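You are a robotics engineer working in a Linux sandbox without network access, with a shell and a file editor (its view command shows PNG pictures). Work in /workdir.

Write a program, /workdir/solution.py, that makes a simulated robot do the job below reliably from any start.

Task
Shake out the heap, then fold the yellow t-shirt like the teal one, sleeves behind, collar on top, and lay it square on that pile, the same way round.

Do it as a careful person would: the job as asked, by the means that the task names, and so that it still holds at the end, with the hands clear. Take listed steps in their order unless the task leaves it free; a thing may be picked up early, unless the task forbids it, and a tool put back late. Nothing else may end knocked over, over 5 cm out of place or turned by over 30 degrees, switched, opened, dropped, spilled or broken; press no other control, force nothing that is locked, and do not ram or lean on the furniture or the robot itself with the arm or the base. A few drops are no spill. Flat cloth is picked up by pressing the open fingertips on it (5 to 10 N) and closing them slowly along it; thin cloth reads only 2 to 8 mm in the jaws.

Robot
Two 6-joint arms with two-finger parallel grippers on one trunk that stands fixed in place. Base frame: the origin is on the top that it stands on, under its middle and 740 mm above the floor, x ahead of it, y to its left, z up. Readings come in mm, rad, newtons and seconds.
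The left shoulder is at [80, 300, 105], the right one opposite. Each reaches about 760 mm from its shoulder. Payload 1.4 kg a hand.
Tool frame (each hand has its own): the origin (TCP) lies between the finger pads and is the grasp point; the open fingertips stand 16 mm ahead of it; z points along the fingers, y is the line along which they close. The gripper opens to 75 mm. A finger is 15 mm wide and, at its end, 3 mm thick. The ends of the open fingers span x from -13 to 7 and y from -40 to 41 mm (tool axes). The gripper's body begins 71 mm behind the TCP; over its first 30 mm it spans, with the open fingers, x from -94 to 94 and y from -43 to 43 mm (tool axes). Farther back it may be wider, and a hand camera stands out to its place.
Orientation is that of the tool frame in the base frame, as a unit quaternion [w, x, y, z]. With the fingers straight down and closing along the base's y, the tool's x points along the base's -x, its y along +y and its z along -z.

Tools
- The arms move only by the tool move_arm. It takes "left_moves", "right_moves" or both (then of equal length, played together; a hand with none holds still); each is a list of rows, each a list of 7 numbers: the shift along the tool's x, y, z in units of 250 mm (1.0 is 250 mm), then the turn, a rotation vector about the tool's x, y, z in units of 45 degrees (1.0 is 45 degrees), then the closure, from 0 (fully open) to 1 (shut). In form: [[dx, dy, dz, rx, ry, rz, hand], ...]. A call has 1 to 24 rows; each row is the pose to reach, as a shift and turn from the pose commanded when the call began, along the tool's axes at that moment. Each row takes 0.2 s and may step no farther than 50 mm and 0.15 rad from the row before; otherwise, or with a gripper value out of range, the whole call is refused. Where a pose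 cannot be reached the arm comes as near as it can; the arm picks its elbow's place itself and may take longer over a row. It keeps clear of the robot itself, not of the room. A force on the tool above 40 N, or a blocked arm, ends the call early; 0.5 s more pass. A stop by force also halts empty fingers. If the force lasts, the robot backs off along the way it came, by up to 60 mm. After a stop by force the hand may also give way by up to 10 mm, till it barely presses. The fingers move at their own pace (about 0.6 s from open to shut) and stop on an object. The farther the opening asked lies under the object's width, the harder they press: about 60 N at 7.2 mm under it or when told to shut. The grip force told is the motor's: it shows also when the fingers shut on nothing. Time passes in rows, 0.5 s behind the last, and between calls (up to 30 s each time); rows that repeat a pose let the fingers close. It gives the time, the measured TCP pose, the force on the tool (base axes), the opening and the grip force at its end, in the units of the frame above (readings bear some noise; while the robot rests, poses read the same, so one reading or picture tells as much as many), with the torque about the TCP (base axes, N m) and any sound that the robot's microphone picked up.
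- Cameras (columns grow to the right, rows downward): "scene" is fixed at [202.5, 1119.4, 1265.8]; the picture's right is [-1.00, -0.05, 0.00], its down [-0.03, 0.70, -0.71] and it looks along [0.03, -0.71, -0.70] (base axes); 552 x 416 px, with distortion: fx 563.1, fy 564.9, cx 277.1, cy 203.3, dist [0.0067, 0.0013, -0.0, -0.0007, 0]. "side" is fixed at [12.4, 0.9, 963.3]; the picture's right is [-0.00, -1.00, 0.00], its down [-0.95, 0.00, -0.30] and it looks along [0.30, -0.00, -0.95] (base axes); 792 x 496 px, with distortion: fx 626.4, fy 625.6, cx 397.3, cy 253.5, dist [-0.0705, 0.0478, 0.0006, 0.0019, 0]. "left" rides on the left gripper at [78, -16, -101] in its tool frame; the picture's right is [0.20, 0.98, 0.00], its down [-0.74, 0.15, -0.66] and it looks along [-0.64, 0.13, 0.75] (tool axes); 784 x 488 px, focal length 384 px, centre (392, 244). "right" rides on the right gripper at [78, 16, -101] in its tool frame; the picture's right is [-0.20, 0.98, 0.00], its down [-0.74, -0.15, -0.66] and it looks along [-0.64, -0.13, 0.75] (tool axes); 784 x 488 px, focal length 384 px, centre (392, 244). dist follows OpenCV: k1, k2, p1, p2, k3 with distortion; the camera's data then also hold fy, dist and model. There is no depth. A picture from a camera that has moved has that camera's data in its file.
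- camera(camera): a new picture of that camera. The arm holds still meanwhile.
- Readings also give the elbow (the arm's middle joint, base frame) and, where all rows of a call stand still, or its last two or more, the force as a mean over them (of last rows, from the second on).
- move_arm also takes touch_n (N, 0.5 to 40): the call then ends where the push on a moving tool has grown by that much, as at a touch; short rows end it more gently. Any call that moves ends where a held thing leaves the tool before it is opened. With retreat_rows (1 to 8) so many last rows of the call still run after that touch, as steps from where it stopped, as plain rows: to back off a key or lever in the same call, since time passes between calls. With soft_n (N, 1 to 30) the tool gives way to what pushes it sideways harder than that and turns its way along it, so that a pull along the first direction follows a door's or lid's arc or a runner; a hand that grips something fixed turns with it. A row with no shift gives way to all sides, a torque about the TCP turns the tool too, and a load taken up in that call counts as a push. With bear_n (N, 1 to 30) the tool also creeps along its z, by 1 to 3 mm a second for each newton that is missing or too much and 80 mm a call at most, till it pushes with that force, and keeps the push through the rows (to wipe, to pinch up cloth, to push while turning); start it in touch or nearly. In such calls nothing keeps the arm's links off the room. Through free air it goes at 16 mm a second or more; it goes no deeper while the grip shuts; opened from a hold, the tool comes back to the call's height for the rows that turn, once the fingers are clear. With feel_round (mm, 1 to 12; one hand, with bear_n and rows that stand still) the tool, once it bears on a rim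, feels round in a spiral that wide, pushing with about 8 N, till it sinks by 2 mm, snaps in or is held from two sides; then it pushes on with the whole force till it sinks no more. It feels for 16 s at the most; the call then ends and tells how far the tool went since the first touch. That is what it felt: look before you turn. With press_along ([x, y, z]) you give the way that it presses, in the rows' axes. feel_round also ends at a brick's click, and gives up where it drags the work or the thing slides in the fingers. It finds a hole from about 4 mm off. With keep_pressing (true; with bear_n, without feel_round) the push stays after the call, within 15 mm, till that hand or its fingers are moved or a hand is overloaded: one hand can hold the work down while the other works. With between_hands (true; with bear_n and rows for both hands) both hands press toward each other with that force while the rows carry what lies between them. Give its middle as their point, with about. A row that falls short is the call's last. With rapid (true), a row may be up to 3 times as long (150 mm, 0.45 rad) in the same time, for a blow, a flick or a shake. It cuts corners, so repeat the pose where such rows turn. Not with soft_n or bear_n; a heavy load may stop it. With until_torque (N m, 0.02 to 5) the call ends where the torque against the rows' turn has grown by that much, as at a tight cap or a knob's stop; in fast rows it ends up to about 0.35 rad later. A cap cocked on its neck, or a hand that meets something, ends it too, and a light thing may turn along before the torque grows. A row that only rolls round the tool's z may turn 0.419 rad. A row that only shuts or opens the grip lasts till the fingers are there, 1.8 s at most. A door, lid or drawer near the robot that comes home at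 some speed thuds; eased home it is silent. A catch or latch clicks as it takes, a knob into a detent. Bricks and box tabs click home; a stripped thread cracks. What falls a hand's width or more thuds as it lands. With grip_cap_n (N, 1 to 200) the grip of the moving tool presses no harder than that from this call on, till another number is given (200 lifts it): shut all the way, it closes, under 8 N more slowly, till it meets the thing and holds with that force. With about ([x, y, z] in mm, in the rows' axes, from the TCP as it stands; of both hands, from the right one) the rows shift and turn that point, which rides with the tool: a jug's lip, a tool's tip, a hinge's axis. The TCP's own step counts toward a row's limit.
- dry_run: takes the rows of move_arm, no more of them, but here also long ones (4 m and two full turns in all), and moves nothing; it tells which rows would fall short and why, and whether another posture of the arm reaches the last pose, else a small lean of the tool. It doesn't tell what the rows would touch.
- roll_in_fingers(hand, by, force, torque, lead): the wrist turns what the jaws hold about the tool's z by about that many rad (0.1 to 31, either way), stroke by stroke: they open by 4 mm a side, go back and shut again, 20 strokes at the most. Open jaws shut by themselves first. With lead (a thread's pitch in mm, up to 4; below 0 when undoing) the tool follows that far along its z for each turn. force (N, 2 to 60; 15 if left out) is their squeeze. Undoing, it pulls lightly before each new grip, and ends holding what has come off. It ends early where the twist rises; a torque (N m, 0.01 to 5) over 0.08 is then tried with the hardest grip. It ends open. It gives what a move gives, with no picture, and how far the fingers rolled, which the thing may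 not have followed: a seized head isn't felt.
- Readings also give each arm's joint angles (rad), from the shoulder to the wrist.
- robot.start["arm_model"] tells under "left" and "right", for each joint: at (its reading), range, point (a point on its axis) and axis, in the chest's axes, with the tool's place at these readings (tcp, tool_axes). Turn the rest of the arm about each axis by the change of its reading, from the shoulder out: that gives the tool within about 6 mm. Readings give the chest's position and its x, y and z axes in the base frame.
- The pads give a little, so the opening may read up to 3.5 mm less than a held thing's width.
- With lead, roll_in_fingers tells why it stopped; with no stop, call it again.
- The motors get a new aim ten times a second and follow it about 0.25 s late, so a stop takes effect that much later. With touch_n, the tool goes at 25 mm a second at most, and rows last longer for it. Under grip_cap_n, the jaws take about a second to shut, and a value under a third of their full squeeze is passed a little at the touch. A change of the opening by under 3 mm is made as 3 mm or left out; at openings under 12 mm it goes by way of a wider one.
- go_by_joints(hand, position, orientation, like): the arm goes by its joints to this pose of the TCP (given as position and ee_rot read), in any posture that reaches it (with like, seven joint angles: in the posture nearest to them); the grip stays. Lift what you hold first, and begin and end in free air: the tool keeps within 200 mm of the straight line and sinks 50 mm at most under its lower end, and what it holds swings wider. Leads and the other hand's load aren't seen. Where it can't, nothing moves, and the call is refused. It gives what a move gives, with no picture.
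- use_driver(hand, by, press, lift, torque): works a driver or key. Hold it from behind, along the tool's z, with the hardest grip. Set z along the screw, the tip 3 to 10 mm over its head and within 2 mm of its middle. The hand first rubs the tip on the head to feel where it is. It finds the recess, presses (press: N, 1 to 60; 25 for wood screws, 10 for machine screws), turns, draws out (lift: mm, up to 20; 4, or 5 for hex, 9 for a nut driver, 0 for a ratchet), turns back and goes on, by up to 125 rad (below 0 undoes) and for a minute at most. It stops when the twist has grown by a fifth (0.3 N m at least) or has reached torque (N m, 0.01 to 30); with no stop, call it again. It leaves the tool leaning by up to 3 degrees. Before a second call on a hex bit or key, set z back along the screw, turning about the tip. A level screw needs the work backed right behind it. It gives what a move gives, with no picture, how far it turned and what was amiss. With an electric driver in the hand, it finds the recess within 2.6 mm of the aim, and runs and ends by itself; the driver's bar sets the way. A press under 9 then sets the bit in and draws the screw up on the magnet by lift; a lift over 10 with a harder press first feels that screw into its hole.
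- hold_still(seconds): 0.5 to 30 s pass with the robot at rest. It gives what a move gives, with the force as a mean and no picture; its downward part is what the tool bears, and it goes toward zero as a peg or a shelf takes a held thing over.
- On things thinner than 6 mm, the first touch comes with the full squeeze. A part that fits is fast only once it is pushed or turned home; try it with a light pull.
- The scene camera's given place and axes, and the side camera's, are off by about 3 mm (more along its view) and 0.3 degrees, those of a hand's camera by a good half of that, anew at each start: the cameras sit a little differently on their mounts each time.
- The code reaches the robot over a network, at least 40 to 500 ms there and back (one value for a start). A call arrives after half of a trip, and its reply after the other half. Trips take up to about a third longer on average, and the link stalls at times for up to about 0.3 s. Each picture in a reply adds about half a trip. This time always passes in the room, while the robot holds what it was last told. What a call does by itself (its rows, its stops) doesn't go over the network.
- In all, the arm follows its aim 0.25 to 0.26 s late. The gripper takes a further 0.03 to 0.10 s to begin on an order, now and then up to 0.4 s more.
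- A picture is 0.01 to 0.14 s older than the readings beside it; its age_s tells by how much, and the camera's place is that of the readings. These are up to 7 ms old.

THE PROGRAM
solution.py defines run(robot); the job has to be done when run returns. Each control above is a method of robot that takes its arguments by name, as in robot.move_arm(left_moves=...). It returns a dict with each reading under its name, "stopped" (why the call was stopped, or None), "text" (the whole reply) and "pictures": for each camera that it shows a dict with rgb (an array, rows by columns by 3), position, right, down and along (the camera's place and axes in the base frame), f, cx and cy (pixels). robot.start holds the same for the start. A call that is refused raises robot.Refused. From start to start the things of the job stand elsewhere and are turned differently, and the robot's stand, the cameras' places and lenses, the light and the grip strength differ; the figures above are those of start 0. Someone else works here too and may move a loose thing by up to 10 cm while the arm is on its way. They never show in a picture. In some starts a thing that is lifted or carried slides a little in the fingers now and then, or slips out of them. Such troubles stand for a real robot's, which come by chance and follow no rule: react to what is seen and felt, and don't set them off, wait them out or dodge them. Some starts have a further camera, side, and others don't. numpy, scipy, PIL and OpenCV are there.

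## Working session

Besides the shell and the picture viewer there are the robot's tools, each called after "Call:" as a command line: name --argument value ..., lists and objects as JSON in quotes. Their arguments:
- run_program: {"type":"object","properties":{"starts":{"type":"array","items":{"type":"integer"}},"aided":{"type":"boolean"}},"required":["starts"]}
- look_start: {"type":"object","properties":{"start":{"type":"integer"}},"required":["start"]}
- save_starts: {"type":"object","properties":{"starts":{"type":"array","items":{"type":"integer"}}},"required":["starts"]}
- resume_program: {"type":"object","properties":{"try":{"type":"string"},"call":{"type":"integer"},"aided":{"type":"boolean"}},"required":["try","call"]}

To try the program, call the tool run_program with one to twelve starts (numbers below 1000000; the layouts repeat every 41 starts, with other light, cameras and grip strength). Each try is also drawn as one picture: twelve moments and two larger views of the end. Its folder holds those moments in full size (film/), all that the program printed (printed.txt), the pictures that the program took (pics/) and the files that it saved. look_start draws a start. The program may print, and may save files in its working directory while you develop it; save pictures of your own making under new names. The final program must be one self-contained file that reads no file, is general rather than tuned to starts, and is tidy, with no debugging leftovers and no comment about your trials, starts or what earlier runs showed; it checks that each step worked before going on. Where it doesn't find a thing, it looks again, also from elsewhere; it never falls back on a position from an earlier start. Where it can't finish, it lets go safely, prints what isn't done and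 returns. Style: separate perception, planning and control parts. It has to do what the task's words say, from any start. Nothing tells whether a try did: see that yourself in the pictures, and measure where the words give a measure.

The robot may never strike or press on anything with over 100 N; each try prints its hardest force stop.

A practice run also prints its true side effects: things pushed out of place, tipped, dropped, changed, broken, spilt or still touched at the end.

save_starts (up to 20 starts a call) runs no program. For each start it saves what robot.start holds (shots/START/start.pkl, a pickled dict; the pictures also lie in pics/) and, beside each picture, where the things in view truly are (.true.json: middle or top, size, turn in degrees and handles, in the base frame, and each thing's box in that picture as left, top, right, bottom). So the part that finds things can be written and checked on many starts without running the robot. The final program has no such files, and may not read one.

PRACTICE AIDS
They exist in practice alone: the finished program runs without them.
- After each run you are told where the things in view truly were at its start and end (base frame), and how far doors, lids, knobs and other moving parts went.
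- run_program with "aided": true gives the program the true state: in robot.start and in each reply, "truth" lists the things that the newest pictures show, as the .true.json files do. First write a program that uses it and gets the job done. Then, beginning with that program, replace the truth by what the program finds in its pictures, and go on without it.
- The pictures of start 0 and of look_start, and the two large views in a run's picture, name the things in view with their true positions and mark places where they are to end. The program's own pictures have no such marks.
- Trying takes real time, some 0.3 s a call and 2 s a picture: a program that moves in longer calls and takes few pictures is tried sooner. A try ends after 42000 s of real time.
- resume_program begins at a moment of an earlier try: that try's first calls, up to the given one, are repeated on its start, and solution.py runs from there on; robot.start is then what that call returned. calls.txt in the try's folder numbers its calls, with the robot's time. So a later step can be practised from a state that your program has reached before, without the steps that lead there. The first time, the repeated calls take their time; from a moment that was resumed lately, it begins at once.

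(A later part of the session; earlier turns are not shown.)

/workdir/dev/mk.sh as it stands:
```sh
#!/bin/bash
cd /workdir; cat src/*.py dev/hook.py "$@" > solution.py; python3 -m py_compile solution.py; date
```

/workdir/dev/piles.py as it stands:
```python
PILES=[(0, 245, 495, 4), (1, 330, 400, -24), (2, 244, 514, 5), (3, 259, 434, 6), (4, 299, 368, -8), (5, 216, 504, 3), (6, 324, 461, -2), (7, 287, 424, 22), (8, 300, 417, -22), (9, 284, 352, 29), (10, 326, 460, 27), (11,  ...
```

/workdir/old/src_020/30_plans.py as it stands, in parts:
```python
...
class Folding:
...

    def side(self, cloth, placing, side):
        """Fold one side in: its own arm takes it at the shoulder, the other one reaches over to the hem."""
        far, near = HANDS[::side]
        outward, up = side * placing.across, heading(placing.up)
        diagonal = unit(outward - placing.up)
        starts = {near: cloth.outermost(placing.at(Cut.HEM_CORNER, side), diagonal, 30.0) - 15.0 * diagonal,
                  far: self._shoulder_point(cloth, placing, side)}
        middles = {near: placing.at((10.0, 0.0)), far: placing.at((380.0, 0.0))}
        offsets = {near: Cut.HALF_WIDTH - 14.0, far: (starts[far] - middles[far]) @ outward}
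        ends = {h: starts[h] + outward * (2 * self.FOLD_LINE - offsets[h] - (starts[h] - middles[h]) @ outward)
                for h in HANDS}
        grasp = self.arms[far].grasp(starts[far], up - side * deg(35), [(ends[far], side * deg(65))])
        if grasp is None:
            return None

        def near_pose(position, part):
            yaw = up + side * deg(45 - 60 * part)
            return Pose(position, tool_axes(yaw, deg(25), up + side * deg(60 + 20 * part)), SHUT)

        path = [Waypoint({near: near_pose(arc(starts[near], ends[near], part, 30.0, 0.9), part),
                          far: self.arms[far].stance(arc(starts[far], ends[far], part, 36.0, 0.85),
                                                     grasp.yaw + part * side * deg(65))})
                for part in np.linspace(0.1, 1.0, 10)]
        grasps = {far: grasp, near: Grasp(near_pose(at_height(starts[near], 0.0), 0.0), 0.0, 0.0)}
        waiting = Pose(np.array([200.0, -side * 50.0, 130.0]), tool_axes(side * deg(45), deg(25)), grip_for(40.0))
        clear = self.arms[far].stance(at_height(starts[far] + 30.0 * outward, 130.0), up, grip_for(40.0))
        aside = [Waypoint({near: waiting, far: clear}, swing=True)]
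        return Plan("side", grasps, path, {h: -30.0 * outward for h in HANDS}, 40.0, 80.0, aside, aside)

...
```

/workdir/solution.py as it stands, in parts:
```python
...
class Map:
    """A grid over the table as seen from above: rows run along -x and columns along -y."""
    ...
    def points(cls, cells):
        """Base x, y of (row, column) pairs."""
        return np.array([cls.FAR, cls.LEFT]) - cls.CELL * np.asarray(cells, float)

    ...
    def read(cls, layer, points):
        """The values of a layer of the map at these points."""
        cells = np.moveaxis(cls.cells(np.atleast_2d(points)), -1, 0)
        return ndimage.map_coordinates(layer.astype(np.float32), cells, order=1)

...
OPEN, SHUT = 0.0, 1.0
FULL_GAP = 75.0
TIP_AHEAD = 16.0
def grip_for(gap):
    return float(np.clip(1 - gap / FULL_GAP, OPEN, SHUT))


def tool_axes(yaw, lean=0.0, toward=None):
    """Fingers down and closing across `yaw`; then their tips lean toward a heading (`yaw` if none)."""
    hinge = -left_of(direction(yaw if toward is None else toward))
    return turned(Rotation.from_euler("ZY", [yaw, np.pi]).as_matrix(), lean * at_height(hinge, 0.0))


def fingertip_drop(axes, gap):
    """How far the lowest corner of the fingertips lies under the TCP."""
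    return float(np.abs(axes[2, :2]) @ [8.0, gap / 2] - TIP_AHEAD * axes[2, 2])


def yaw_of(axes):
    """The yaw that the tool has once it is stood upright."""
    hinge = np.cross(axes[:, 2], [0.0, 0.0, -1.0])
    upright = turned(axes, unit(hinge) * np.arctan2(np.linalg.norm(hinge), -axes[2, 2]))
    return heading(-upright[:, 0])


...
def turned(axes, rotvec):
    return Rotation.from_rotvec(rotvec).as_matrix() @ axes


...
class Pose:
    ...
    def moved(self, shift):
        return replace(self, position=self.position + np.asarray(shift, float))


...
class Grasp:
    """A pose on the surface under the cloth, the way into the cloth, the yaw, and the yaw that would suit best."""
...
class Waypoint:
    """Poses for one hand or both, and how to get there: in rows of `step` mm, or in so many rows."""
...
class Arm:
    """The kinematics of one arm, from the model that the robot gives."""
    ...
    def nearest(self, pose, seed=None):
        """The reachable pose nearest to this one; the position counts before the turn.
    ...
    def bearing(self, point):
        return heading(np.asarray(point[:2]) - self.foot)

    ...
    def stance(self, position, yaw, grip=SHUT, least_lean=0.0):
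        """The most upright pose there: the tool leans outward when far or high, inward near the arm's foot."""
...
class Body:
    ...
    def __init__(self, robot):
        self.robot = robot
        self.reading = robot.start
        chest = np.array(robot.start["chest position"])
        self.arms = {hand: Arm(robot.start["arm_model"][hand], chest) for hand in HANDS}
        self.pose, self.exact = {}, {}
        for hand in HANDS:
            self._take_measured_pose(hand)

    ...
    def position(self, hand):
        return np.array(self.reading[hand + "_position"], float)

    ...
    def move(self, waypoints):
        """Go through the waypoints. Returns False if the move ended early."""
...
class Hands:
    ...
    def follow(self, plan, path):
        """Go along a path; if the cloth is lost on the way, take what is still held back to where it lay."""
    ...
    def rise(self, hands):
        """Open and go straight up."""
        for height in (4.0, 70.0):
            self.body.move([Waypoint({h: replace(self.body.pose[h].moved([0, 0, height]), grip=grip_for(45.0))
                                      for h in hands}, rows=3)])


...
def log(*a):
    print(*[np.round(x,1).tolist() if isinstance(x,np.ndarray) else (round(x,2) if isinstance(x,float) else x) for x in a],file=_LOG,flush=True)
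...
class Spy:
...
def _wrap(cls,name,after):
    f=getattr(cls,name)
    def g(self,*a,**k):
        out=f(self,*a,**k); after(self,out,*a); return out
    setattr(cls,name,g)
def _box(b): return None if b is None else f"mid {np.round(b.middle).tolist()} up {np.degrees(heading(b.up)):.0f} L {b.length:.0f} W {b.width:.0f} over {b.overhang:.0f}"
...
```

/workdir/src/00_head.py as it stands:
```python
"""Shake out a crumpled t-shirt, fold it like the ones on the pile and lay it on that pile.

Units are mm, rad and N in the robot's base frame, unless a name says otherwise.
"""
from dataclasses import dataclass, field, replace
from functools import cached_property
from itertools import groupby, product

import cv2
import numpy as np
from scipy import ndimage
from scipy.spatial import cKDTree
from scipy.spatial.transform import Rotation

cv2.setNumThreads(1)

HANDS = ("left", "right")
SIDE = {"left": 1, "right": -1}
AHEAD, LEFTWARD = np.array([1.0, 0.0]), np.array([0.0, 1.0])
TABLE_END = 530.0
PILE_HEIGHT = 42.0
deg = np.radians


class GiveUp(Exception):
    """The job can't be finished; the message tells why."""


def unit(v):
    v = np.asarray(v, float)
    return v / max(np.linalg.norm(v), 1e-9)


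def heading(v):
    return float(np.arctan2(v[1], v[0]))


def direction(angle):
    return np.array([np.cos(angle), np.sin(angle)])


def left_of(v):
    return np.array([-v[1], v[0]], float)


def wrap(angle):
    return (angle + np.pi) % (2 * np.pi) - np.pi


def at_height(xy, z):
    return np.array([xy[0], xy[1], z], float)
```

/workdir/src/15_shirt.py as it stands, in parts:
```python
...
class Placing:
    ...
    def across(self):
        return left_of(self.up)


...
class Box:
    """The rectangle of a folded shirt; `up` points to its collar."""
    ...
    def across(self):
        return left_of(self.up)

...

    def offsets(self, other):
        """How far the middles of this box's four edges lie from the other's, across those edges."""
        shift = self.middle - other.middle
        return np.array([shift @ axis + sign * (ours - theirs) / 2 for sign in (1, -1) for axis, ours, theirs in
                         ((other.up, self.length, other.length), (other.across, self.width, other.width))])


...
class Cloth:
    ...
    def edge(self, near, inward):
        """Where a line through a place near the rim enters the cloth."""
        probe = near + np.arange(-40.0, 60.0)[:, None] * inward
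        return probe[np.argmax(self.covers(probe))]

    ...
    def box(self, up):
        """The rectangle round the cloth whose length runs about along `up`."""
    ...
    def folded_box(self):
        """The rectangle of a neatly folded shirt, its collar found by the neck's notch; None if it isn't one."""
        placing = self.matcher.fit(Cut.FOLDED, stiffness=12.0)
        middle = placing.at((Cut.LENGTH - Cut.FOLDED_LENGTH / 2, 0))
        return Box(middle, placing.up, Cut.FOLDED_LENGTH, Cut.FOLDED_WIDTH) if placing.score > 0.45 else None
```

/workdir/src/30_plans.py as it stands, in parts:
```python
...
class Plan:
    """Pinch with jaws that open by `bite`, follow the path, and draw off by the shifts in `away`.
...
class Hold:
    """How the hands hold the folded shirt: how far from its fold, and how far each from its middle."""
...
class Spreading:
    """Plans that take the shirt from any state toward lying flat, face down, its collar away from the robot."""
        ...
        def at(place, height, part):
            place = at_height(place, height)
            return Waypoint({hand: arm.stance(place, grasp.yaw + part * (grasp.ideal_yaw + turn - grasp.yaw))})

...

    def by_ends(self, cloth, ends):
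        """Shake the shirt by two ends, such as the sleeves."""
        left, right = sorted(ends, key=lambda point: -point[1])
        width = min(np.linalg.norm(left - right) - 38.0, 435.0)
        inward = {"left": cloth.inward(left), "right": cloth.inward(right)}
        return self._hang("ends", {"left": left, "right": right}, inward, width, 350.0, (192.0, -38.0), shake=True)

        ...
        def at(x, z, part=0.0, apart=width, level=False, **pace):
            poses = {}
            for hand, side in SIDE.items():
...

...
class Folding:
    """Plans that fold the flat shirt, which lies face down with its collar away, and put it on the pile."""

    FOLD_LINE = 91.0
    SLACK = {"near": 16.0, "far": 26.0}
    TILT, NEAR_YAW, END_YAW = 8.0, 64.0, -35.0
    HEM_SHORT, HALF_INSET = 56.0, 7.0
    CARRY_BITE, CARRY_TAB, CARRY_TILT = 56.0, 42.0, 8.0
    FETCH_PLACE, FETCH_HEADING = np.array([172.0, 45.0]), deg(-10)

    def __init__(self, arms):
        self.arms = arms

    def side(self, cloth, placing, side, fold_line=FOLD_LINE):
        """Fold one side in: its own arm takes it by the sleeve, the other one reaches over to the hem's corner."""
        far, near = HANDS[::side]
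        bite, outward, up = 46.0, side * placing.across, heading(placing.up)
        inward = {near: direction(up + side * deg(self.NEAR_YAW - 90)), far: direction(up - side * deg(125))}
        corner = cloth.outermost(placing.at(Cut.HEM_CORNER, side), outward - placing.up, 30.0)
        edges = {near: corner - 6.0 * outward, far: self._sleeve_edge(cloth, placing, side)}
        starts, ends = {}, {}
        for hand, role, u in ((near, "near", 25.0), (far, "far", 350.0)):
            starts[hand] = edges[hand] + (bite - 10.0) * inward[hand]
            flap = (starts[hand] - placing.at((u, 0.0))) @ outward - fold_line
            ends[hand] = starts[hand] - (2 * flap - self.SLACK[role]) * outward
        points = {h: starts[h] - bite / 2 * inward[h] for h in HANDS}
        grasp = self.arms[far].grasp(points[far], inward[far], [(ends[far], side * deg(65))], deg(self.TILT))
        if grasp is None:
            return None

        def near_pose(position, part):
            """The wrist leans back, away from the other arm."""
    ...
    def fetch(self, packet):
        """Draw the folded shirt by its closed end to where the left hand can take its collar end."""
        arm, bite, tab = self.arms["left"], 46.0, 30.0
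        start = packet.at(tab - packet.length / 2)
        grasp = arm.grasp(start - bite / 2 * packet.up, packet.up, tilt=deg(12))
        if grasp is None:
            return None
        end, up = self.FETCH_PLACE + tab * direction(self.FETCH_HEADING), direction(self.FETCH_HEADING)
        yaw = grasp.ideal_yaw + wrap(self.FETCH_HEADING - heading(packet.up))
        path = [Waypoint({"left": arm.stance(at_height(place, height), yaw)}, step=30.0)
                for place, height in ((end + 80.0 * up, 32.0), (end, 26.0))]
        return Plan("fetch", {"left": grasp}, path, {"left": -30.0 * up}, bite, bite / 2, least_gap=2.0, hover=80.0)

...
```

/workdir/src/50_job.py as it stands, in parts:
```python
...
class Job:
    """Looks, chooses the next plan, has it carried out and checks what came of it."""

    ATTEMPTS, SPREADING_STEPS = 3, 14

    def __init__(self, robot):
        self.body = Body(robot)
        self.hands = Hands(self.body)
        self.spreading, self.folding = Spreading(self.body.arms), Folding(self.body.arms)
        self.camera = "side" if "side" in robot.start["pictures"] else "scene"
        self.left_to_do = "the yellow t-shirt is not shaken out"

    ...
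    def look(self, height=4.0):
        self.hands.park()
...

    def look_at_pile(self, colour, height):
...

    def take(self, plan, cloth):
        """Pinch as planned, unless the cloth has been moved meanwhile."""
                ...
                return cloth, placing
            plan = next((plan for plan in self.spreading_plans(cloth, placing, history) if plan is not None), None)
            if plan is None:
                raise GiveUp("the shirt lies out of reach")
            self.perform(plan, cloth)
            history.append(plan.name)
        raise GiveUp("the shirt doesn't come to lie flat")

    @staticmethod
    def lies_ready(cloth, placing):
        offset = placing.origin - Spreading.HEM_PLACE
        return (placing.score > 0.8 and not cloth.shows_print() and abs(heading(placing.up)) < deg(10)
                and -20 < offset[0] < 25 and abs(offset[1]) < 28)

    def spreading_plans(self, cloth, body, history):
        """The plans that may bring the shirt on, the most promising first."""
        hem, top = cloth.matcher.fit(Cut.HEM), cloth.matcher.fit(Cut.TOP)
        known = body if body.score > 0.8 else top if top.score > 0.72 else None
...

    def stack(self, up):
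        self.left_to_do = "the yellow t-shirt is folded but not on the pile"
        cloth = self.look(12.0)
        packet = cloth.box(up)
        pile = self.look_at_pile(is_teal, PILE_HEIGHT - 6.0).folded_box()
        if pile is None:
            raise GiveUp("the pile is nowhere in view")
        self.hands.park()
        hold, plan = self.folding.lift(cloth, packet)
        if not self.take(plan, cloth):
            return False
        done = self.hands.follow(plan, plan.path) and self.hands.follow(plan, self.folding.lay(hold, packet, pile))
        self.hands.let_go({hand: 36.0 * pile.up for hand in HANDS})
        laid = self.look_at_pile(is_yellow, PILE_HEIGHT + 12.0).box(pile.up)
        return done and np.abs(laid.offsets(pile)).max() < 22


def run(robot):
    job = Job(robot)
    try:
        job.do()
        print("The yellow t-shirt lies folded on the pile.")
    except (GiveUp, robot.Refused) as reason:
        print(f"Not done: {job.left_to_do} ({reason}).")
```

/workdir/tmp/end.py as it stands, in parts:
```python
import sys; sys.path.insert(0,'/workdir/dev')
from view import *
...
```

View /workdir/tmp/a.png

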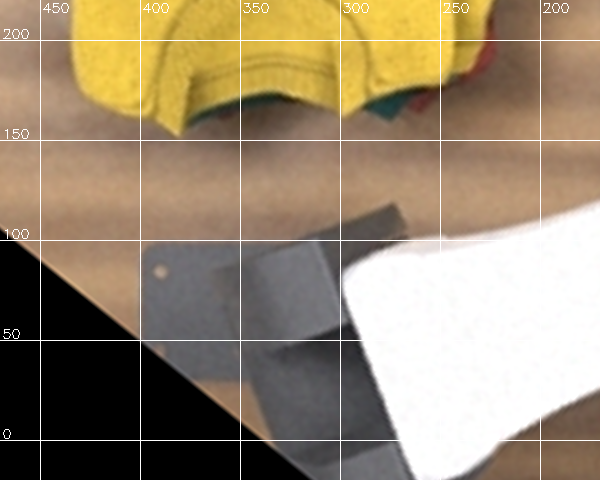

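```bash
cd /workdir; mkdir -p old/src_037 && cp src/*.py old/src_037/; python3 - <<'P'
import re
s=open('src/30_plans.py').read()
i=s.index('    @staticmethod\n    def _carrying')
s=s[:i].rstrip()+'''


class Stacking:
    """Plans that carry the folded shirt by its shoulders and turn it over onto the pile."""

    BITE, TAB, TILT = 72.0, 60.0, deg(11)

    def __init__(self, arms):
        self.arms = arms

    @staticmethod
    def _carrying(hand, position, up, tilt=0.0):
        """A pose at a shoulder of the folded shirt: the wrists lean apart, and tilt to lower the outer finger."""
        axes = tool_axes(heading(up) + np.pi / 2, deg(28), heading(up) - SIDE[hand] * np.pi / 2)
        return Pose(position, turned(axes, tilt * at_height(left_of(up), 0.0)), SHUT)

    def _held(self, hold, foot, up, along, height, tilt=0.0, **pace):
        """Both hands at the shirt's shoulders, `along` from the place of its fold and `height` up."""
        places = {hand: at_height(foot + along * up + hold.across[hand] * left_of(up), height) for hand in HANDS}
        return Waypoint({hand: self._carrying(hand, place, up, tilt) for hand, place in places.items()}, **pace)

    def lift(self, cloth, packet):
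        """Take the folded shirt by both shoulders and lift it till it hangs clear of the pile's height."""
        foot, starts, grasps = packet.at(-packet.length / 2), {}, {}
        for hand, side in SIDE.items():
            top = cloth.edge(packet.at(packet.length / 2 - 15.0, side * (packet.width / 2 - 20.0)), -packet.up)
            starts[hand] = top - self.TAB * packet.up
            point = at_height(starts[hand] + self.BITE / 2 * packet.up, 0.0)
            grasps[hand] = Grasp(self._carrying(hand, point, packet.up, self.TILT), -packet.up)
        hold = Hold(np.mean([(start - foot) @ packet.up for start in starts.values()]),
                    {hand: (starts[hand] - foot) @ packet.across + side * 3.0 for hand, side in SIDE.items()})
        bow = [(hold.length * np.cos(angle), 26.0 + hold.length * np.sin(angle)) for angle in deg([15, 35, 55, 72])]
        path = [self._held(hold, foot, packet.up, *place, step=30.0) for place in bow + [(70.0, hold.clear_height)]]
        above = {hand: self._carrying(hand, at_height(packet.at(packet.length / 2, side * 120.0), 130.0), packet.up)
                 for hand, side in SIDE.items()}
        return hold, Plan("lift", grasps, path, {hand: 28.0 * packet.up for hand in HANDS}, self.BITE, self.BITE / 2,
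                          least_gap=2.0, hover=80.0, approach=[Waypoint(above, swing=True)])

    def lay(self, hold, packet, pile):
        """Waypoints that set the hanging fold on the pile's closed end and lay the shirt down, collar on top."""
        up, foot, tip, length = -pile.up, self._foot(packet, pile), PILE_HEIGHT + TIP_AHEAD, hold.length
        start = packet.at(70.0 - packet.length / 2)
        way = [self._held(hold, (start + foot) / 2, unit(up + packet.up), 0.0, hold.clear_height, step=30.0)]
        for along, height, pace in ((0, hold.clear_height, {"step": 30.0}), (0, hold.clear_height, {"rows": 2}),
                                    (4, tip + length + 4, {"step": 14.0}),
                                    (0.25 * length, tip + 0.92 * length, {"step": 18.0}),
                                    (0.72 * length, tip + 0.52 * length, {"step": 22.0}),
                                    (length - 4.0, tip + 22, {"step": 16.0})):
            way.append(self._held(hold, foot, up, -along, height, **pace))
        return way

    def smooth(self, hold, packet, pile):
        """Waypoints that let go and stroke the pinched edge flat with the outer fingers."""
        way = []
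        for sweep, height, gap, rows in ((0, 20, 18, 2), (4, 20, 44, 2), (40, 16, 44, 3), (64, 13, 34, 2), (64, 90, 34, 3)):
            along = hold.length - 7.0 + sweep + gap / 2
            held = self._held(hold, self._foot(packet, pile), -pile.up, -along, PILE_HEIGHT + height + 18.0, deg(10))
            poses = {}
            for hand, pose in held.poses.items():
                axes = self.arms[hand].nearest(pose)[1].axes
                place = at_height(pose.position, PILE_HEIGHT + height + fingertip_drop(axes, gap))
                poses[hand] = Pose(place, axes, grip_for(gap))
            way.append(Waypoint(poses, rows=rows))
        return way

    @staticmethod
    def _foot(packet, pile):
        """Where the fold has to come down."""
        return pile.at(-packet.length / 2 + 4.0, -4.0)


class Shifting:
    """Plans that push the pile over the table, the left hand's open fingertips low against its bottom shirt."""

    WIDEST_SLANT, TIGHTEST_BEND, GYRATION = deg(28), 140.0, 80.0
    RUN_UP = 28.0

    def __init__(self, arms):
        self.arm = arms["left"]

    @staticmethod
    def working_place(pile):
        """The nearest place where both hands can lay a shirt on the pile."""
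        return replace(pile, middle=np.clip(pile.middle, (295.0, 255.0), (320.0, 270.0)),
                       up=-direction(np.clip(heading(-pile.up), deg(-12), deg(4))))

    def stroke(self, pile, goal):
        """Waypoints for one push along an arc toward the goal, or None if the hand can't get there."""
        way = goal.middle - pile.middle
        most = np.linalg.norm(way) / self.TIGHTEST_BEND
        turn = np.clip(wrap(heading(goal.up) - heading(pile.up)), -most, most)
        faces = [(sign * axis, depth / 2, room) for sign in (1, -1)
                 for axis, depth, room in ((pile.across, pile.width, 48.0), (pile.up, pile.length, 36.0))]
        inward, depth, room = max(faces, key=lambda face: face[0] @ direction(heading(way) - turn / 2))
        slant = np.clip(wrap(heading(way) - heading(inward) - turn / 2), -self.WIDEST_SLANT, self.WIDEST_SLANT)
        length = way @ direction(heading(inward) + slant + turn / 2)
        aside = np.clip(-(self.GYRATION ** 2 * turn / length + depth * np.sin(slant)) / np.cos(slant), -room, room)
        pushes = []
        for part in np.linspace(0.0, 1.0, 2 + int(length / 35.0)):
            facing = direction(heading(inward) + part * turn)
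            middle = pile.middle + part * length * direction(heading(inward) + slant + part * turn / 2)
            pushes.append((middle - depth * facing + aside * left_of(facing), facing))
        pushes.insert(0, (pushes[0][0] - self.RUN_UP * inward, inward))
        options = [list(takewhile(self.arm.reaches, (self._pushing(*push, lean, back) for push in pushes)))
                   for lean, back in product(deg([30, 20, 10, 0]), (True, False))]
        poses = max(options, key=lambda poses: min(len(poses), 5))
        if len(poses) < 3:
            return None
        off = poses[-1].moved(at_height(-20.0 * pushes[len(poses) - 1][1], 4.0))
        return ([Waypoint({"left": poses[0].moved([0, 0, 110])}, swing=True), Waypoint({"left": poses[0]}, step=30.0)]
                + [Waypoint({"left": pose}, step=20.0) for pose in poses[1:]]
                + [Waypoint({"left": pose}) for pose in (poses[-1], off, off.moved([0, 0, 110]))])

    @staticmethod
    def _pushing(contact, facing, lean, backward):
        """The pose whose fingertips touch there side by side; the hand may push with either of its sides."""
        axes = tool_axes(heading(-facing if backward else facing), lean, heading(facing))
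        ahead = TIP_AHEAD * np.sin(lean) + 8.0 * np.cos(lean)
        return Pose(at_height(contact - ahead * facing, 6.0 + fingertip_drop(axes, FULL_GAP)), axes, OPEN)
'''
s=s.replace('''    FOLD_LINE = 91.0
    SLACK = {"near": 16.0, "far": 26.0}''','''    FOLD_LINE = {"near": 86.0, "far": 92.0}
    SLACK = {"near": 16.0, "far": 26.0}''')
s=s.replace('HEM_SHORT, HALF_INSET = 56.0, 7.0\n    CARRY_BITE, CARRY_TAB, CARRY_TILT = 56.0, 42.0, 8.0\n','HEM_SHORT, HALF_INSET = 82.0, 7.0\n')
s=s.replace('def side(self, cloth, placing, side, fold_line=FOLD_LINE):','def side(self, cloth, placing, side):').replace('@ outward - fold_line','@ outward - self.FOLD_LINE[role]')
s=s.replace('"""Plans that fold the flat shirt, which lies face down with its collar away, and put it on the pile."""','"""Plans that fold the flat shirt, which lies face down with its collar away from the robot."""')
s=s.replace('"""Draw the folded shirt by its closed end to where the left hand can take its collar end."""','"""Draw the folded shirt by its closed end to where both hands can take its shoulders."""')
s=s.replace('''    def by_ends(self, cloth, ends):''','''    def take_off(self, cloth, pile):
        """Lift the shirt off the pile, high enough to trail nowhere, and put it down on the free side of the table."""
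        arm = self.arms["left"]
        depth = Map.read(ndimage.distance_transform_edt(cloth.mask), cloth.points) * Map.CELL
        beyond = pile.distances(cloth.points)
        merit = np.minimum(depth, 40.0) - 100.0 * (np.abs(beyond) < 35.0) - 0.05 * np.linalg.norm(cloth.points - cloth.points.mean(0), axis=1)
        best = np.argmax(merit)
        point = cloth.points[best]
        grasp = arm.grasp(point, direction(arm.bearing(point) + np.pi / 2), floor=PILE_HEIGHT * (beyond[best] < 0))
        if grasp is None:
            return None
        places = [at_height(point, 150.0), (390.0, 200.0, 420.0), (350.0, -150.0, 400.0), (330.0, -170.0, 70.0)]
        path = [Waypoint({"left": arm.stance(place, arm.bearing(place))}) for place in places]
        return Plan("take off", {"left": grasp}, path, {"left": (0.0, 0.0)}, bite=50.0)

    def by_ends(self, cloth, ends):''')
open('src/30_plans.py','w').write(s)
h=open('src/00_head.py').read().replace('groupby, product','groupby, product, takewhile'); open('src/00_head.py','w').write(h)
v=open('src/15_shirt.py').read()
v=v.replace('''    def offsets(self, other):''','''    def distances(self, points):
        """How far the points lie outside the rectangle; negative within it."""
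        local = np.abs((points - self.middle) @ np.array([self.up, self.across]).T)
        return (local - [self.length / 2, self.width / 2]).max(-1)

    def is_near(self, other, distance, angle):
        return np.linalg.norm(self.middle - other.middle) < distance and self.up @ other.up > np.cos(angle)

    def offsets(self, other):''')
open('src/15_shirt.py','w').write(v)
j=open('src/50_job.py').read()
j=j.replace('''        self.spreading, self.folding = Spreading(self.body.arms), Folding(self.body.arms)
''','''        self.spreading, self.folding = Spreading(self.body.arms), Folding(self.body.arms)
        self.stacking, self.shifting = Stacking(self.body.arms), Shifting(self.body.arms)
''')
i=j.index('    def stack(self, up):'); k=j.index('def run(robot)')
j=j[:i]+'''    def find_pile(self, colour=is_teal, height=PILE_HEIGHT - 6.0):
        pile = self.look_at_pile(colour, height).folded_box()
        if pile is None:
            raise GiveUp("the pile is nowhere in view")
        return pile

    def shift_pile(self, pile, goal, find):
        """Push the pile to the goal, looking after each stroke; gives where it has got to."""
        for _ in range(self.STROKES):
            if pile.is_near(goal, 18.0, deg(10)):
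                break
            stroke = self.shifting.stroke(pile, goal)
            if stroke is None:
                break
            if not self.body.move(stroke):
                self.hands.rise(["left"])
            pile = find()
        return pile

    def stack(self, up):
        self.left_to_do = "the yellow t-shirt is folded but not on the pile"
        home = self.find_pile()
        pile = self.shift_pile(home, self.shifting.working_place(home), self.find_pile)
        cloth = self.look(12.0)
        packet = cloth.box(up)
        hold, plan = self.stacking.lift(cloth, packet)
        if not self.take(plan, cloth):
            return False
        done = self.hands.follow(plan, plan.path) and self.hands.follow(plan, self.stacking.lay(hold, packet, pile))
        if not done or not self.body.move(self.stacking.smooth(hold, packet, pile)):
            self.hands.rise(HANDS)
        laid = self.look_at_pile(is_yellow, PILE_HEIGHT + 16.0).box(pile.up)
        if not done or np.abs(laid.offsets(pile)).max() > 22:
            return False
        self.shift_pile(pile, home, lambda: self.find_pile(is_yellow, PILE_HEIGHT + 16.0))
        return True


'''+j[k:]
j=j.replace('ATTEMPTS, SPREADING_STEPS = 3, 14','ATTEMPTS, SPREADING_STEPS, STROKES = 3, 14, 6')
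open('src/50_job.py','w').write(j)
P
cat > dev/e21.py <<'P'
def _teal(job):
    T=job.body.robot._last
    return [(t['name'].split()[1],np.round(t['middle'][:2]).tolist(),round(t['turn']-90)) for t in T if 'folded' in t['name']]
_t=Spy._truth
def _tr(s,out):
    _t(s,out)
    if out.get('truth'): s._last=out['truth']
Spy._truth=_tr
def _do(job):
    def find():
        p=job.find_pile(); log('LOOK'); log('TRUE',_teal(job)); return p
    home=find(); goal=job.shifting.working_place(home); log('GOAL',_box(goal))
    pile=job.shift_pile(home,goal,find); log('THERE',_box(pile))
    pile=job.shift_pile(pile,home,find); log('BACK',_box(pile))
Job.do=_do
_wrap(Shifting,'stroke',lambda s,w,*a: log('STROKE',w and [(np.round(p.position).tolist(),round(np.degrees(yaw_of(p.axes))),round(np.degrees(np.arccos(min(1,-p.axes[2,2]))))) for p in (w[1].poses['left'],w[-3].poses['left'])]))
P
python3 -c "
import json; print([t for t in json.load(open('/workdir/shots/25/pics/000_side.true.json'))['things'] if 'teal' in t['name']])"
dev/mk.sh; cat > tmp/simpush.py <<'P'
import sys,pickle; sys.path[:0]=['/workdir','/workdir/dev']
import os; os.chdir('/workdir/tmp')
from solution import *
from piles import PILES
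st=pickle.load(open('/workdir/shots/0/start.pkl','rb')); chest=np.array(st['chest position'])
S=Shifting({h:Arm(st['arm_model'][h],chest) for h in HANDS})
def apply(p,w):
    a,b=w[2].poses['left'],w[-3].poses['left']; d=wrap(yaw_of(b.axes)-yaw_of(a.axes)); R=np.array([direction(d),left_of(direction(d))]).T
    return replace(p,middle=b.position[:2]+R@(p.middle-a.position[:2]),up=R@p.up),(round(np.degrees(yaw_of(a.axes))),round(np.degrees(np.arccos(min(1,-a.axes[2,2])))),round(np.linalg.norm(b.position-a.position)))
for n,x,y,h in PILES:
    home=Box(np.array([x,y],float),-direction(deg(h)),229,189); p=home; out=[]
    for goal in (S.working_place(home),home):
        for k in range(6):
            if p.is_near(goal,18,deg(10)): break
            w=S.stroke(p,goal)
            if w is None: out.append('NONE'); break
            p,d=apply(p,w); out.append(d)
        out.append(f'=>{np.round(p.middle-goal.middle).astype(int)},{np.degrees(wrap(heading(p.up)-heading(goal.up))):.0f}')
    print(n,x,y,h,*out)
P
python3 tmp/simpush.py
```

```text
[{'name': 'folded teal t-shirt', 'centre': [260.0, 313.0, 31.0], 'size': [189.0, 229.0, 21.0], 'yaw': 97.0, 'tilt': 0, 'foot_top_z': [21.0, 42.0], 'box': [226, 321, 345, 435]}]
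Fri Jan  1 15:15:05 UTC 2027
0 245 495 4 (94, 10, 230) =>[0 0],0 (-86, 30, 230) =>[0 0],0
1 330 400 -24 (66, 10, 134) =>[0 0],-0 (-102, 30, 135) =>[0 0],0
2 244 514 5 (95, 10, 249) =>[0 0],0 (-86, 30, 249) =>[0 0],0
3 259 434 6 (96, 30, 168) =>[0 0],0 (-86, 30, 168) =>[0 0],0
4 299 368 -8 (82, 30, 98) =>[0 0],0 (-98, 30, 98) =>[0 0],0
5 216 504 3 (93, 10, 247) =>[0 0],0 (-87, 30, 247) =>[0 0],0
6 324 461 -2 (88, 10, 191) =>[0 0],0 (-92, 30, 191) =>[0 0],0
7 287 424 22 (112, 30, 161) =>[0 0],0 (-86, 30, 163) =>[0 0],0
8 300 417 -22 (68, 10, 149) =>[0 0],0 (-102, 30, 150) =>[0 0],0
9 284 352 29 (119, 30, 108) =>[0 0],-0 (-86, 30, 108) =>[0 0],0
10 326 460 27 (117, 30, 199) =>[0 0],0 (-86, 30, 202) =>[0 0],0
11 283 356 18 (108, 30, 95) =>[0 0],0 (-86, 30, 95) =>[0 0],0
12 285 349 19 (109, 30, 90) =>[0 0],0 (-86, 30, 90) =>[0 0],0
13 322 374 31 (121, 30, 122) =>[0 0],-0 (-86, 30, 129) =>[0 0],0
14 189 538 -14 (76, 10, 286) (-12, 30, 33) =>[0 0],0 (-102, 30, 287) (-14, 10, 33) =>[0 1],0
15 267 451 12 (102, 20, 184) =>[0 0],0 (-86, 30, 184) =>[0 0],0
16 340 322 -20 (70, 20, 60) =>[0 0],0 (-102, 30, 60) =>[0 0],0
17 213 540 -20 (70, 0, 281) (-12, 30, 24) =>[0 0],0 (-102, 30, 252) (-19, 20, 38) =>[0 0],0
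18 220 561 -11 (79, 0, 301) =>[0 0],0 (-101, 30, 301) =>[0 0],0
19 216 532 22 (112, 20, 278) =>[0 0],0 (-86, 30, 278) =>[0 0],0
20 245 505 -20 (70, 10, 240) =>[0 0],0 (-102, 30, 242) =>[0 0],0
21 287 423 -19 (71, 20, 154) =>[0 0],0 (-102, 30, 155) =>[0 0],0
22 337 322 27 (117, 30, 69) =>[ 6 -1],1 (-85, 30, 83) =>[0 0],-0
23 244 570 -20 (70, 0, 305) =>[0 0],0 (-102, 30, 272) (71, 30, 34) =>[0 0],0
24 284 406 -25 (65, 20, 139) =>[0 0],-0 (-102, 30, 142) =>[0 0],0
25 260 313 7 (97, 30, 56) =>[-5 -3],0 (-86, 30, 55) =>[0 0],-0
26 335 362 11 (101, 30, 95) =>[0 0],0 (-86, 30, 96) =>[0 0],0
27 333 407 26 (116, 30, 147) =>[0 0],0 (-86, 30, 152) =>[0 0],0
28 349 468 15 (105, 10, 202) =>[0 0],0 (-86, 30, 203) =>[0 0],0
29 224 482 13 (103, 20, 225) =>[0 0],0 (-86, 30, 225) =>[0 0],0
30 324 399 -17 (73, 20, 130) =>[0 0],0 (-102, 30, 130) =>[0 0],0
31 351 460 -1 (89, 10, 193) =>[0 0],0 (-91, 30, 193) =>[0 0],0
32 277 357 6 (96, 30, 89) =>[0 0],0 (-86, 30, 89) =>[0 0],0
33 205 565 3 (93, 10, 308) =>[0 0],0 (-87, 30, 308) =>[0 0],0
34 230 536 -17 (73, 0, 274) =>[-1  0],0 (-102, 30, 275) =>[0 0],0
35 215 517 -13 (77, 10, 259) =>[-11  -3],0 (-102, 30, 260) =>[0 0],0
36 297 417 22 (112, 30, 154) =>[0 0],0 (-86, 30, 156) =>[0 0],0
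37 203 531 14 (104, 10, 278) =>[0 0],0 (-86, 30, 278) =>[0 0],0
38 344 441 19 (109, 20, 177) =>[0 0],0 (-86, 30, 179) =>[0 0],0
39 287 433 10 (100, 20, 164) =>[0 0],0 (-86, 30, 164) =>[0 0],0
40 229 481 -8 (82, 10, 221) =>[0 0],0 (-98, 30, 221) =>[0 0],0
```

```bash
cd /workdir; sed -i "s/t\['middle'\]/t['centre']/; s/t\['turn'\]/t['yaw']/" dev/e21.py; dev/mk.sh dev/e21.py; python3 dev/fake.py 25 036 26 | cut -c1-170 | head -12
```

```text
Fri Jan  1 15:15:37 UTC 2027
The yellow t-shirt lies folded on the pile.
#1 t=2.9 real 0 move_arm n=11 | l [215, -110, 200] gap 74.9/0 F [-1, 0, 0] | r [190, -540, 230] gap 74.9/0 F [1, 0, 0]  
#2 t=2.9 cam side open=0.2 top=111.0 own=[[352, -58, 23], [376, 56, 21], [338, 18, 20], [333, 14, 18]] neck=[405, -8, 2]
fit FOLDED 0.69 [585.1, 326.4] -179
pile mid [269.0, 320.0] up -179 L 229 W 189 over 0
LOOK
TRUE [('teal', [260.0, 313.0], 7), ('red', [260.0, 306.0], 4)]
GOAL mid [295.0, 270.0] up -179 L 229 W 189 over 0
STROKE [([219.0, 457.0, 24.0], 91, 30), ([246.0, 379.0, 24.0], 91, 30)]
#3 t=6.6 real 0 move_arm n=15 | l [349, 343, 155] gap 75.0/0 F [-1, 0, 0]  
#4 t=11.7 real 0 move_arm n=22 | l [245, 399, 138] gap 75.0/0 F [-1, 0, 0]  
#5 t=15.4 real 0 move_arm n=15 | l [347, 73, 180] gap 75.0/0 F [-1, 0, 0] | r [190, -540, 230] gap 74.9/0 F [1, 0, 0]  
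```

Call:
run_program --starts '[14,17,18,23,33,13,22,28,31,19,24,0]' --aided true

```text
start 14: the program ran to its end; ended at 21 s after 8 calls; force stops 0; side effects: child pile was pushed out of place; picture: runs/038_start14/film.png
truly, at the start (base frame, mm): yellow t-shirt middle [333.0, -121.0, 32.0], its own corners (two of the hem, then the upper outer ends) [[254.0, -125.0, 1.0], [326.0, -116.0, 1.0], [382.0, -219.0, 1.0], [278.0, -44.0, 1.0]], the middle of its top edge [417.0, -143.0, 5.0], 20% lying open; folded red t-shirt middle [191.0, 536.0, 10.0], turned 73.0 degrees; folded teal t-shirt middle [189.0, 538.0, 31.0], turned 76.0 degrees
truly, at the end (base frame, mm): yellow t-shirt middle [333.0, -121.0, 32.0], its own corners (two of the hem, then the upper outer ends) [[254.0, -125.0, 1.0], [326.0, -116.0, 1.0], [382.0, -219.0, 1.0], [278.0, -44.0, 1.0]], the middle of its top edge [417.0, -143.0, 5.0], 20% lying open; folded teal t-shirt middle [255.0, 267.0, 31.0], turned 76.0 degrees; folded red t-shirt middle [258.0, 268.0, 10.0], turned 74.0 degrees
Not done: the yellow t-shirt is not shaken out (the pile is nowhere in view).

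start 17: the program ran to its end; ended at 20 s after 8 calls; force stops 0; side effects: child pile was pushed out of place; picture: runs/038_start17/film.png
truly, at the start (base frame, mm): yellow t-shirt middle [333.0, -121.0, 32.0], its own corners (two of the hem, then the upper outer ends) [[254.0, -125.0, 1.0], [326.0, -116.0, 1.0], [382.0, -219.0, 1.0], [278.0, -44.0, 1.0]], the middle of its top edge [417.0, -143.0, 5.0], 20% lying open; folded red t-shirt middle [214.0, 533.0, 10.0], turned 67.0 degrees; folded teal t-shirt middle [213.0, 540.0, 31.0], turned 70.0 degrees
truly, at the end (base frame, mm): yellow t-shirt middle [333.0, -121.0, 32.0], its own corners (two of the hem, then the upper outer ends) [[254.0, -125.0, 1.0], [326.0, -116.0, 1.0], [382.0, -219.0, 1.0], [278.0, -44.0, 1.0]], the middle of its top edge [417.0, -143.0, 5.0], 20% lying open; folded teal t-shirt middle [276.0, 273.0, 31.0], turned 73.0 degrees; folded red t-shirt middle [272.0, 276.0, 10.0], turned 69.0 degrees
Not done: the yellow t-shirt is not shaken out (the pile is nowhere in view).

start 18: the program ran to its end; ended at 98 s after 41 calls; force stops 0; side effects: none; picture: runs/038_start18/film.png
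truly, at the start (base frame, mm): yellow t-shirt middle [333.0, -121.0, 32.0], its own corners (two of the hem, then the upper outer ends) [[254.0, -125.0, 1.0], [326.0, -116.0, 1.0], [382.0, -219.0, 1.0], [278.0, -44.0, 1.0]], the middle of its top edge [417.0, -143.0, 5.0], 20% lying open; folded red t-shirt middle [222.0, 562.0, 10.0], turned 77.0 degrees; folded teal t-shirt middle [220.0, 561.0, 31.0], turned 79.0 degrees
truly, at the end (base frame, mm): yellow t-shirt middle [333.0, -121.0, 32.0], its own corners (two of the hem, then the upper outer ends) [[254.0, -125.0, 1.0], [326.0, -116.0, 1.0], [382.0, -219.0, 1.0], [278.0, -44.0, 1.0]], the middle of its top edge [417.0, -143.0, 5.0], 20% lying open
The yellow t-shirt lies folded on the pile.

start 23: the program ran to its end; ended at 81 s after 36 calls; force stops 0; side effects: child pile was pushed out of place; picture: runs/038_start23/film.png
truly, at the start (base frame, mm): yellow t-shirt middle [327.0, -139.0, 32.0], its own corners (two of the hem, then the upper outer ends) [[406.0, -135.0, 1.0], [334.0, -144.0, 1.0], [278.0, -41.0, 1.0], [382.0, -216.0, 1.0]], the middle of its top edge [243.0, -117.0, 5.0], 21% lying open; folded red t-shirt middle [246.0, 563.0, 10.0], turned 68.0 degrees; folded teal t-shirt middle [244.0, 570.0, 31.0], turned 70.0 degrees
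truly, at the end (base frame, mm): yellow t-shirt middle [327.0, -139.0, 32.0], its own corners (two of the hem, then the upper outer ends) [[406.0, -135.0, 1.0], [334.0, -144.0, 1.0], [278.0, -41.0, 1.0], [382.0, -216.0, 1.0]], the middle of its top edge [243.0, -117.0, 5.0], 21% lying open; folded teal t-shirt middle [288.0, 280.0, 31.0], turned 84.0 degrees; folded red t-shirt middle [283.0, 290.0, 10.0], turned 81.0 degrees
Not done: the yellow t-shirt is not shaken out (the pile is nowhere in view).

start 33: the program ran to its end; ended at 48 s after 16 calls; force stops 0; side effects: none; picture: runs/038_start33/film.png
truly, at the start (base frame, mm): yellow t-shirt middle [327.0, -139.0, 32.0], its own corners (two of the hem, then the upper outer ends) [[406.0, -135.0, 1.0], [334.0, -144.0, 1.0], [278.0, -41.0, 1.0], [382.0, -216.0, 1.0]], the middle of its top edge [243.0, -117.0, 5.0], 21% lying open; folded red t-shirt middle [205.0, 560.0, 10.0], turned 91.0 degrees; folded teal t-shirt middle [205.0, 565.0, 31.0], turned 93.0 degrees
truly, at the end (base frame, mm): yellow t-shirt middle [327.0, -139.0, 32.0], its own corners (two of the hem, then the upper outer ends) [[406.0, -135.0, 1.0], [334.0, -144.0, 1.0], [278.0, -41.0, 1.0], [382.0, -216.0, 1.0]], the middle of its top edge [243.0, -117.0, 5.0], 21% lying open
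The yellow t-shirt lies folded on the pile.

start 13: the program ran to its end; ended at 21 s after 8 calls; force stops 0; side effects: child pile was pushed out of place; picture: runs/038_start13/film.png
truly, at the start (base frame, mm): yellow t-shirt middle [327.0, -239.0, 32.0], its own corners (two of the hem, then the upper outer ends) [[406.0, -235.0, 1.0], [334.0, -244.0, 1.0], [278.0, -141.0, 1.0], [382.0, -316.0, 1.0]], the middle of its top edge [243.0, -217.0, 5.0], 21% lying open; folded teal t-shirt middle [322.0, 374.0, 31.0], turned 121.0 degrees; folded red t-shirt middle [326.0, 376.0, 10.0], turned 119.0 degrees
truly, at the end (base frame, mm): yellow t-shirt middle [327.0, -239.0, 32.0], its own corners (two of the hem, then the upper outer ends) [[406.0, -235.0, 1.0], [334.0, -244.0, 1.0], [278.0, -141.0, 1.0], [382.0, -316.0, 1.0]], the middle of its top edge [243.0, -217.0, 5.0], 21% lying open
Not done: the yellow t-shirt is not shaken out (the pile is nowhere in view).

start 22: the program ran to its end; ended at 4 s after 2 calls; force stops 0; side effects: none; picture: runs/038_start22/film.png
truly, at the start (base frame, mm): yellow t-shirt middle [327.0, -239.0, 32.0], its own corners (two of the hem, then the upper outer ends) [[406.0, -235.0, 1.0], [334.0, -244.0, 1.0], [278.0, -141.0, 1.0], [382.0, -316.0, 1.0]], the middle of its top edge [243.0, -217.0, 5.0], 21% lying open; folded teal t-shirt middle [337.0, 322.0, 31.0], turned 117.0 degrees; folded red t-shirt middle [340.0, 322.0, 10.0], turned 114.0 degrees
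truly, at the end (base frame, mm): yellow t-shirt middle [327.0, -239.0, 32.0], its own corners (two of the hem, then the upper outer ends) [[406.0, -235.0, 1.0], [334.0, -244.0, 1.0], [278.0, -141.0, 1.0], [382.0, -316.0, 1.0]], the middle of its top edge [243.0, -217.0, 5.0], 21% lying open
Not done: the yellow t-shirt is not shaken out (the pile is nowhere in view).

start 28: the program ran to its end; ended at 132 s after 55 calls; force stops 0; side effects: airer was pushed out of place; table napkin was pushed out of place; picture: runs/038_start28/film.png
truly, at the start (base frame, mm): yellow t-shirt middle [327.0, -239.0, 32.0], its own corners (two of the hem, then the upper outer ends) [[406.0, -235.0, 1.0], [334.0, -244.0, 1.0], [278.0, -141.0, 1.0], [382.0, -316.0, 1.0]], the middle of its top edge [243.0, -217.0, 5.0], 21% lying open; folded teal t-shirt middle [349.0, 468.0, 31.0], turned 105.0 degrees; folded red t-shirt middle [350.0, 459.0, 10.0], turned 102.0 degrees
truly, at the end (base frame, mm): yellow t-shirt middle [327.0, -239.0, 32.0], its own corners (two of the hem, then the upper outer ends) [[406.0, -235.0, 1.0], [334.0, -244.0, 1.0], [278.0, -141.0, 1.0], [382.0, -316.0, 1.0]], the middle of its top edge [243.0, -217.0, 5.0], 21% lying open
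The yellow t-shirt lies folded on the pile.

start 31: the program ran to its end; ended at 147 s after 60 calls; force stops 0; side effects: child pile was pushed out of place; picture: runs/038_start31/film.png
truly, at the start (base frame, mm): yellow t-shirt middle [333.0, -221.0, 32.0], its own corners (two of the hem, then the upper outer ends) [[254.0, -225.0, 1.0], [326.0, -216.0, 1.0], [382.0, -319.0, 1.0], [278.0, -144.0, 1.0]], the middle of its top edge [417.0, -243.0, 5.0], 20% lying open; folded teal t-shirt middle [351.0, 460.0, 31.0], turned 89.0 degrees; folded red t-shirt middle [353.0, 459.0, 10.0], turned 86.0 degrees
truly, at the end (base frame, mm): yellow t-shirt middle [333.0, -221.0, 32.0], its own corners (two of the hem, then the upper outer ends) [[254.0, -225.0, 1.0], [326.0, -216.0, 1.0], [382.0, -319.0, 1.0], [278.0, -144.0, 1.0]], the middle of its top edge [417.0, -243.0, 5.0], 20% lying open
The yellow t-shirt lies folded on the pile.

start 19: the program ran to its end; ended at 111 s after 44 calls; force stops 0; side effects: none; picture: runs/038_start19/film.png
truly, at the start (base frame, mm): yellow t-shirt middle [333.0, -121.0, 32.0], its own corners (two of the hem, then the upper outer ends) [[254.0, -125.0, 1.0], [326.0, -116.0, 1.0], [382.0, -219.0, 1.0], [278.0, -44.0, 1.0]], the middle of its top edge [417.0, -143.0, 5.0], 20% lying open; folded red t-shirt middle [218.0, 528.0, 10.0], turned 109.0 degrees; folded teal t-shirt middle [216.0, 532.0, 31.0], turned 112.0 degrees
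truly, at the end (base frame, mm): yellow t-shirt middle [333.0, -121.0, 32.0], its own corners (two of the hem, then the upper outer ends) [[254.0, -125.0, 1.0], [326.0, -116.0, 1.0], [382.0, -219.0, 1.0], [278.0, -44.0, 1.0]], the middle of its top edge [417.0, -143.0, 5.0], 20% lying open
The yellow t-shirt lies folded on the pile.

start 24: the program ran to its end; ended at 27 s after 11 calls; force stops 0; side effects: none; picture: runs/038_start24/film.png
truly, at the start (base frame, mm): yellow t-shirt middle [333.0, -221.0, 32.0], its own corners (two of the hem, then the upper outer ends) [[254.0, -225.0, 1.0], [326.0, -216.0, 1.0], [382.0, -319.0, 1.0], [278.0, -144.0, 1.0]], the middle of its top edge [417.0, -243.0, 5.0], 20% lying open; folded teal t-shirt middle [284.0, 406.0, 31.0], turned 65.0 degrees; folded red t-shirt middle [286.0, 397.0, 10.0], turned 62.0 degrees
truly, at the end (base frame, mm): yellow t-shirt middle [333.0, -221.0, 32.0], its own corners (two of the hem, then the upper outer ends) [[254.0, -225.0, 1.0], [326.0, -216.0, 1.0], [382.0, -319.0, 1.0], [278.0, -144.0, 1.0]], the middle of its top edge [417.0, -243.0, 5.0], 20% lying open
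The yellow t-shirt lies folded on the pile.

start 0: the program ran to its end; ended at 20 s after 8 calls; force stops 0; side effects: child pile was pushed out of place; picture: runs/038_start0/film.png
truly, at the start (base frame, mm): yellow t-shirt middle [327.0, -139.0, 32.0], its own corners (two of the hem, then the upper outer ends) [[406.0, -135.0, 1.0], [334.0, -144.0, 1.0], [278.0, -41.0, 1.0], [382.0, -216.0, 1.0]], the middle of its top edge [243.0, -117.0, 5.0], 21% lying open; folded teal t-shirt middle [245.0, 495.0, 31.0], turned 94.0 degrees; folded red t-shirt middle [244.0, 490.0, 10.0], turned 91.0 degrees
truly, at the end (base frame, mm): yellow t-shirt middle [327.0, -139.0, 32.0], its own corners (two of the hem, then the upper outer ends) [[406.0, -135.0, 1.0], [334.0, -144.0, 1.0], [278.0, -41.0, 1.0], [382.0, -216.0, 1.0]], the middle of its top edge [243.0, -117.0, 5.0], 21% lying open
Not done: the yellow t-shirt is not shaken out (the pile is nowhere in view).
```

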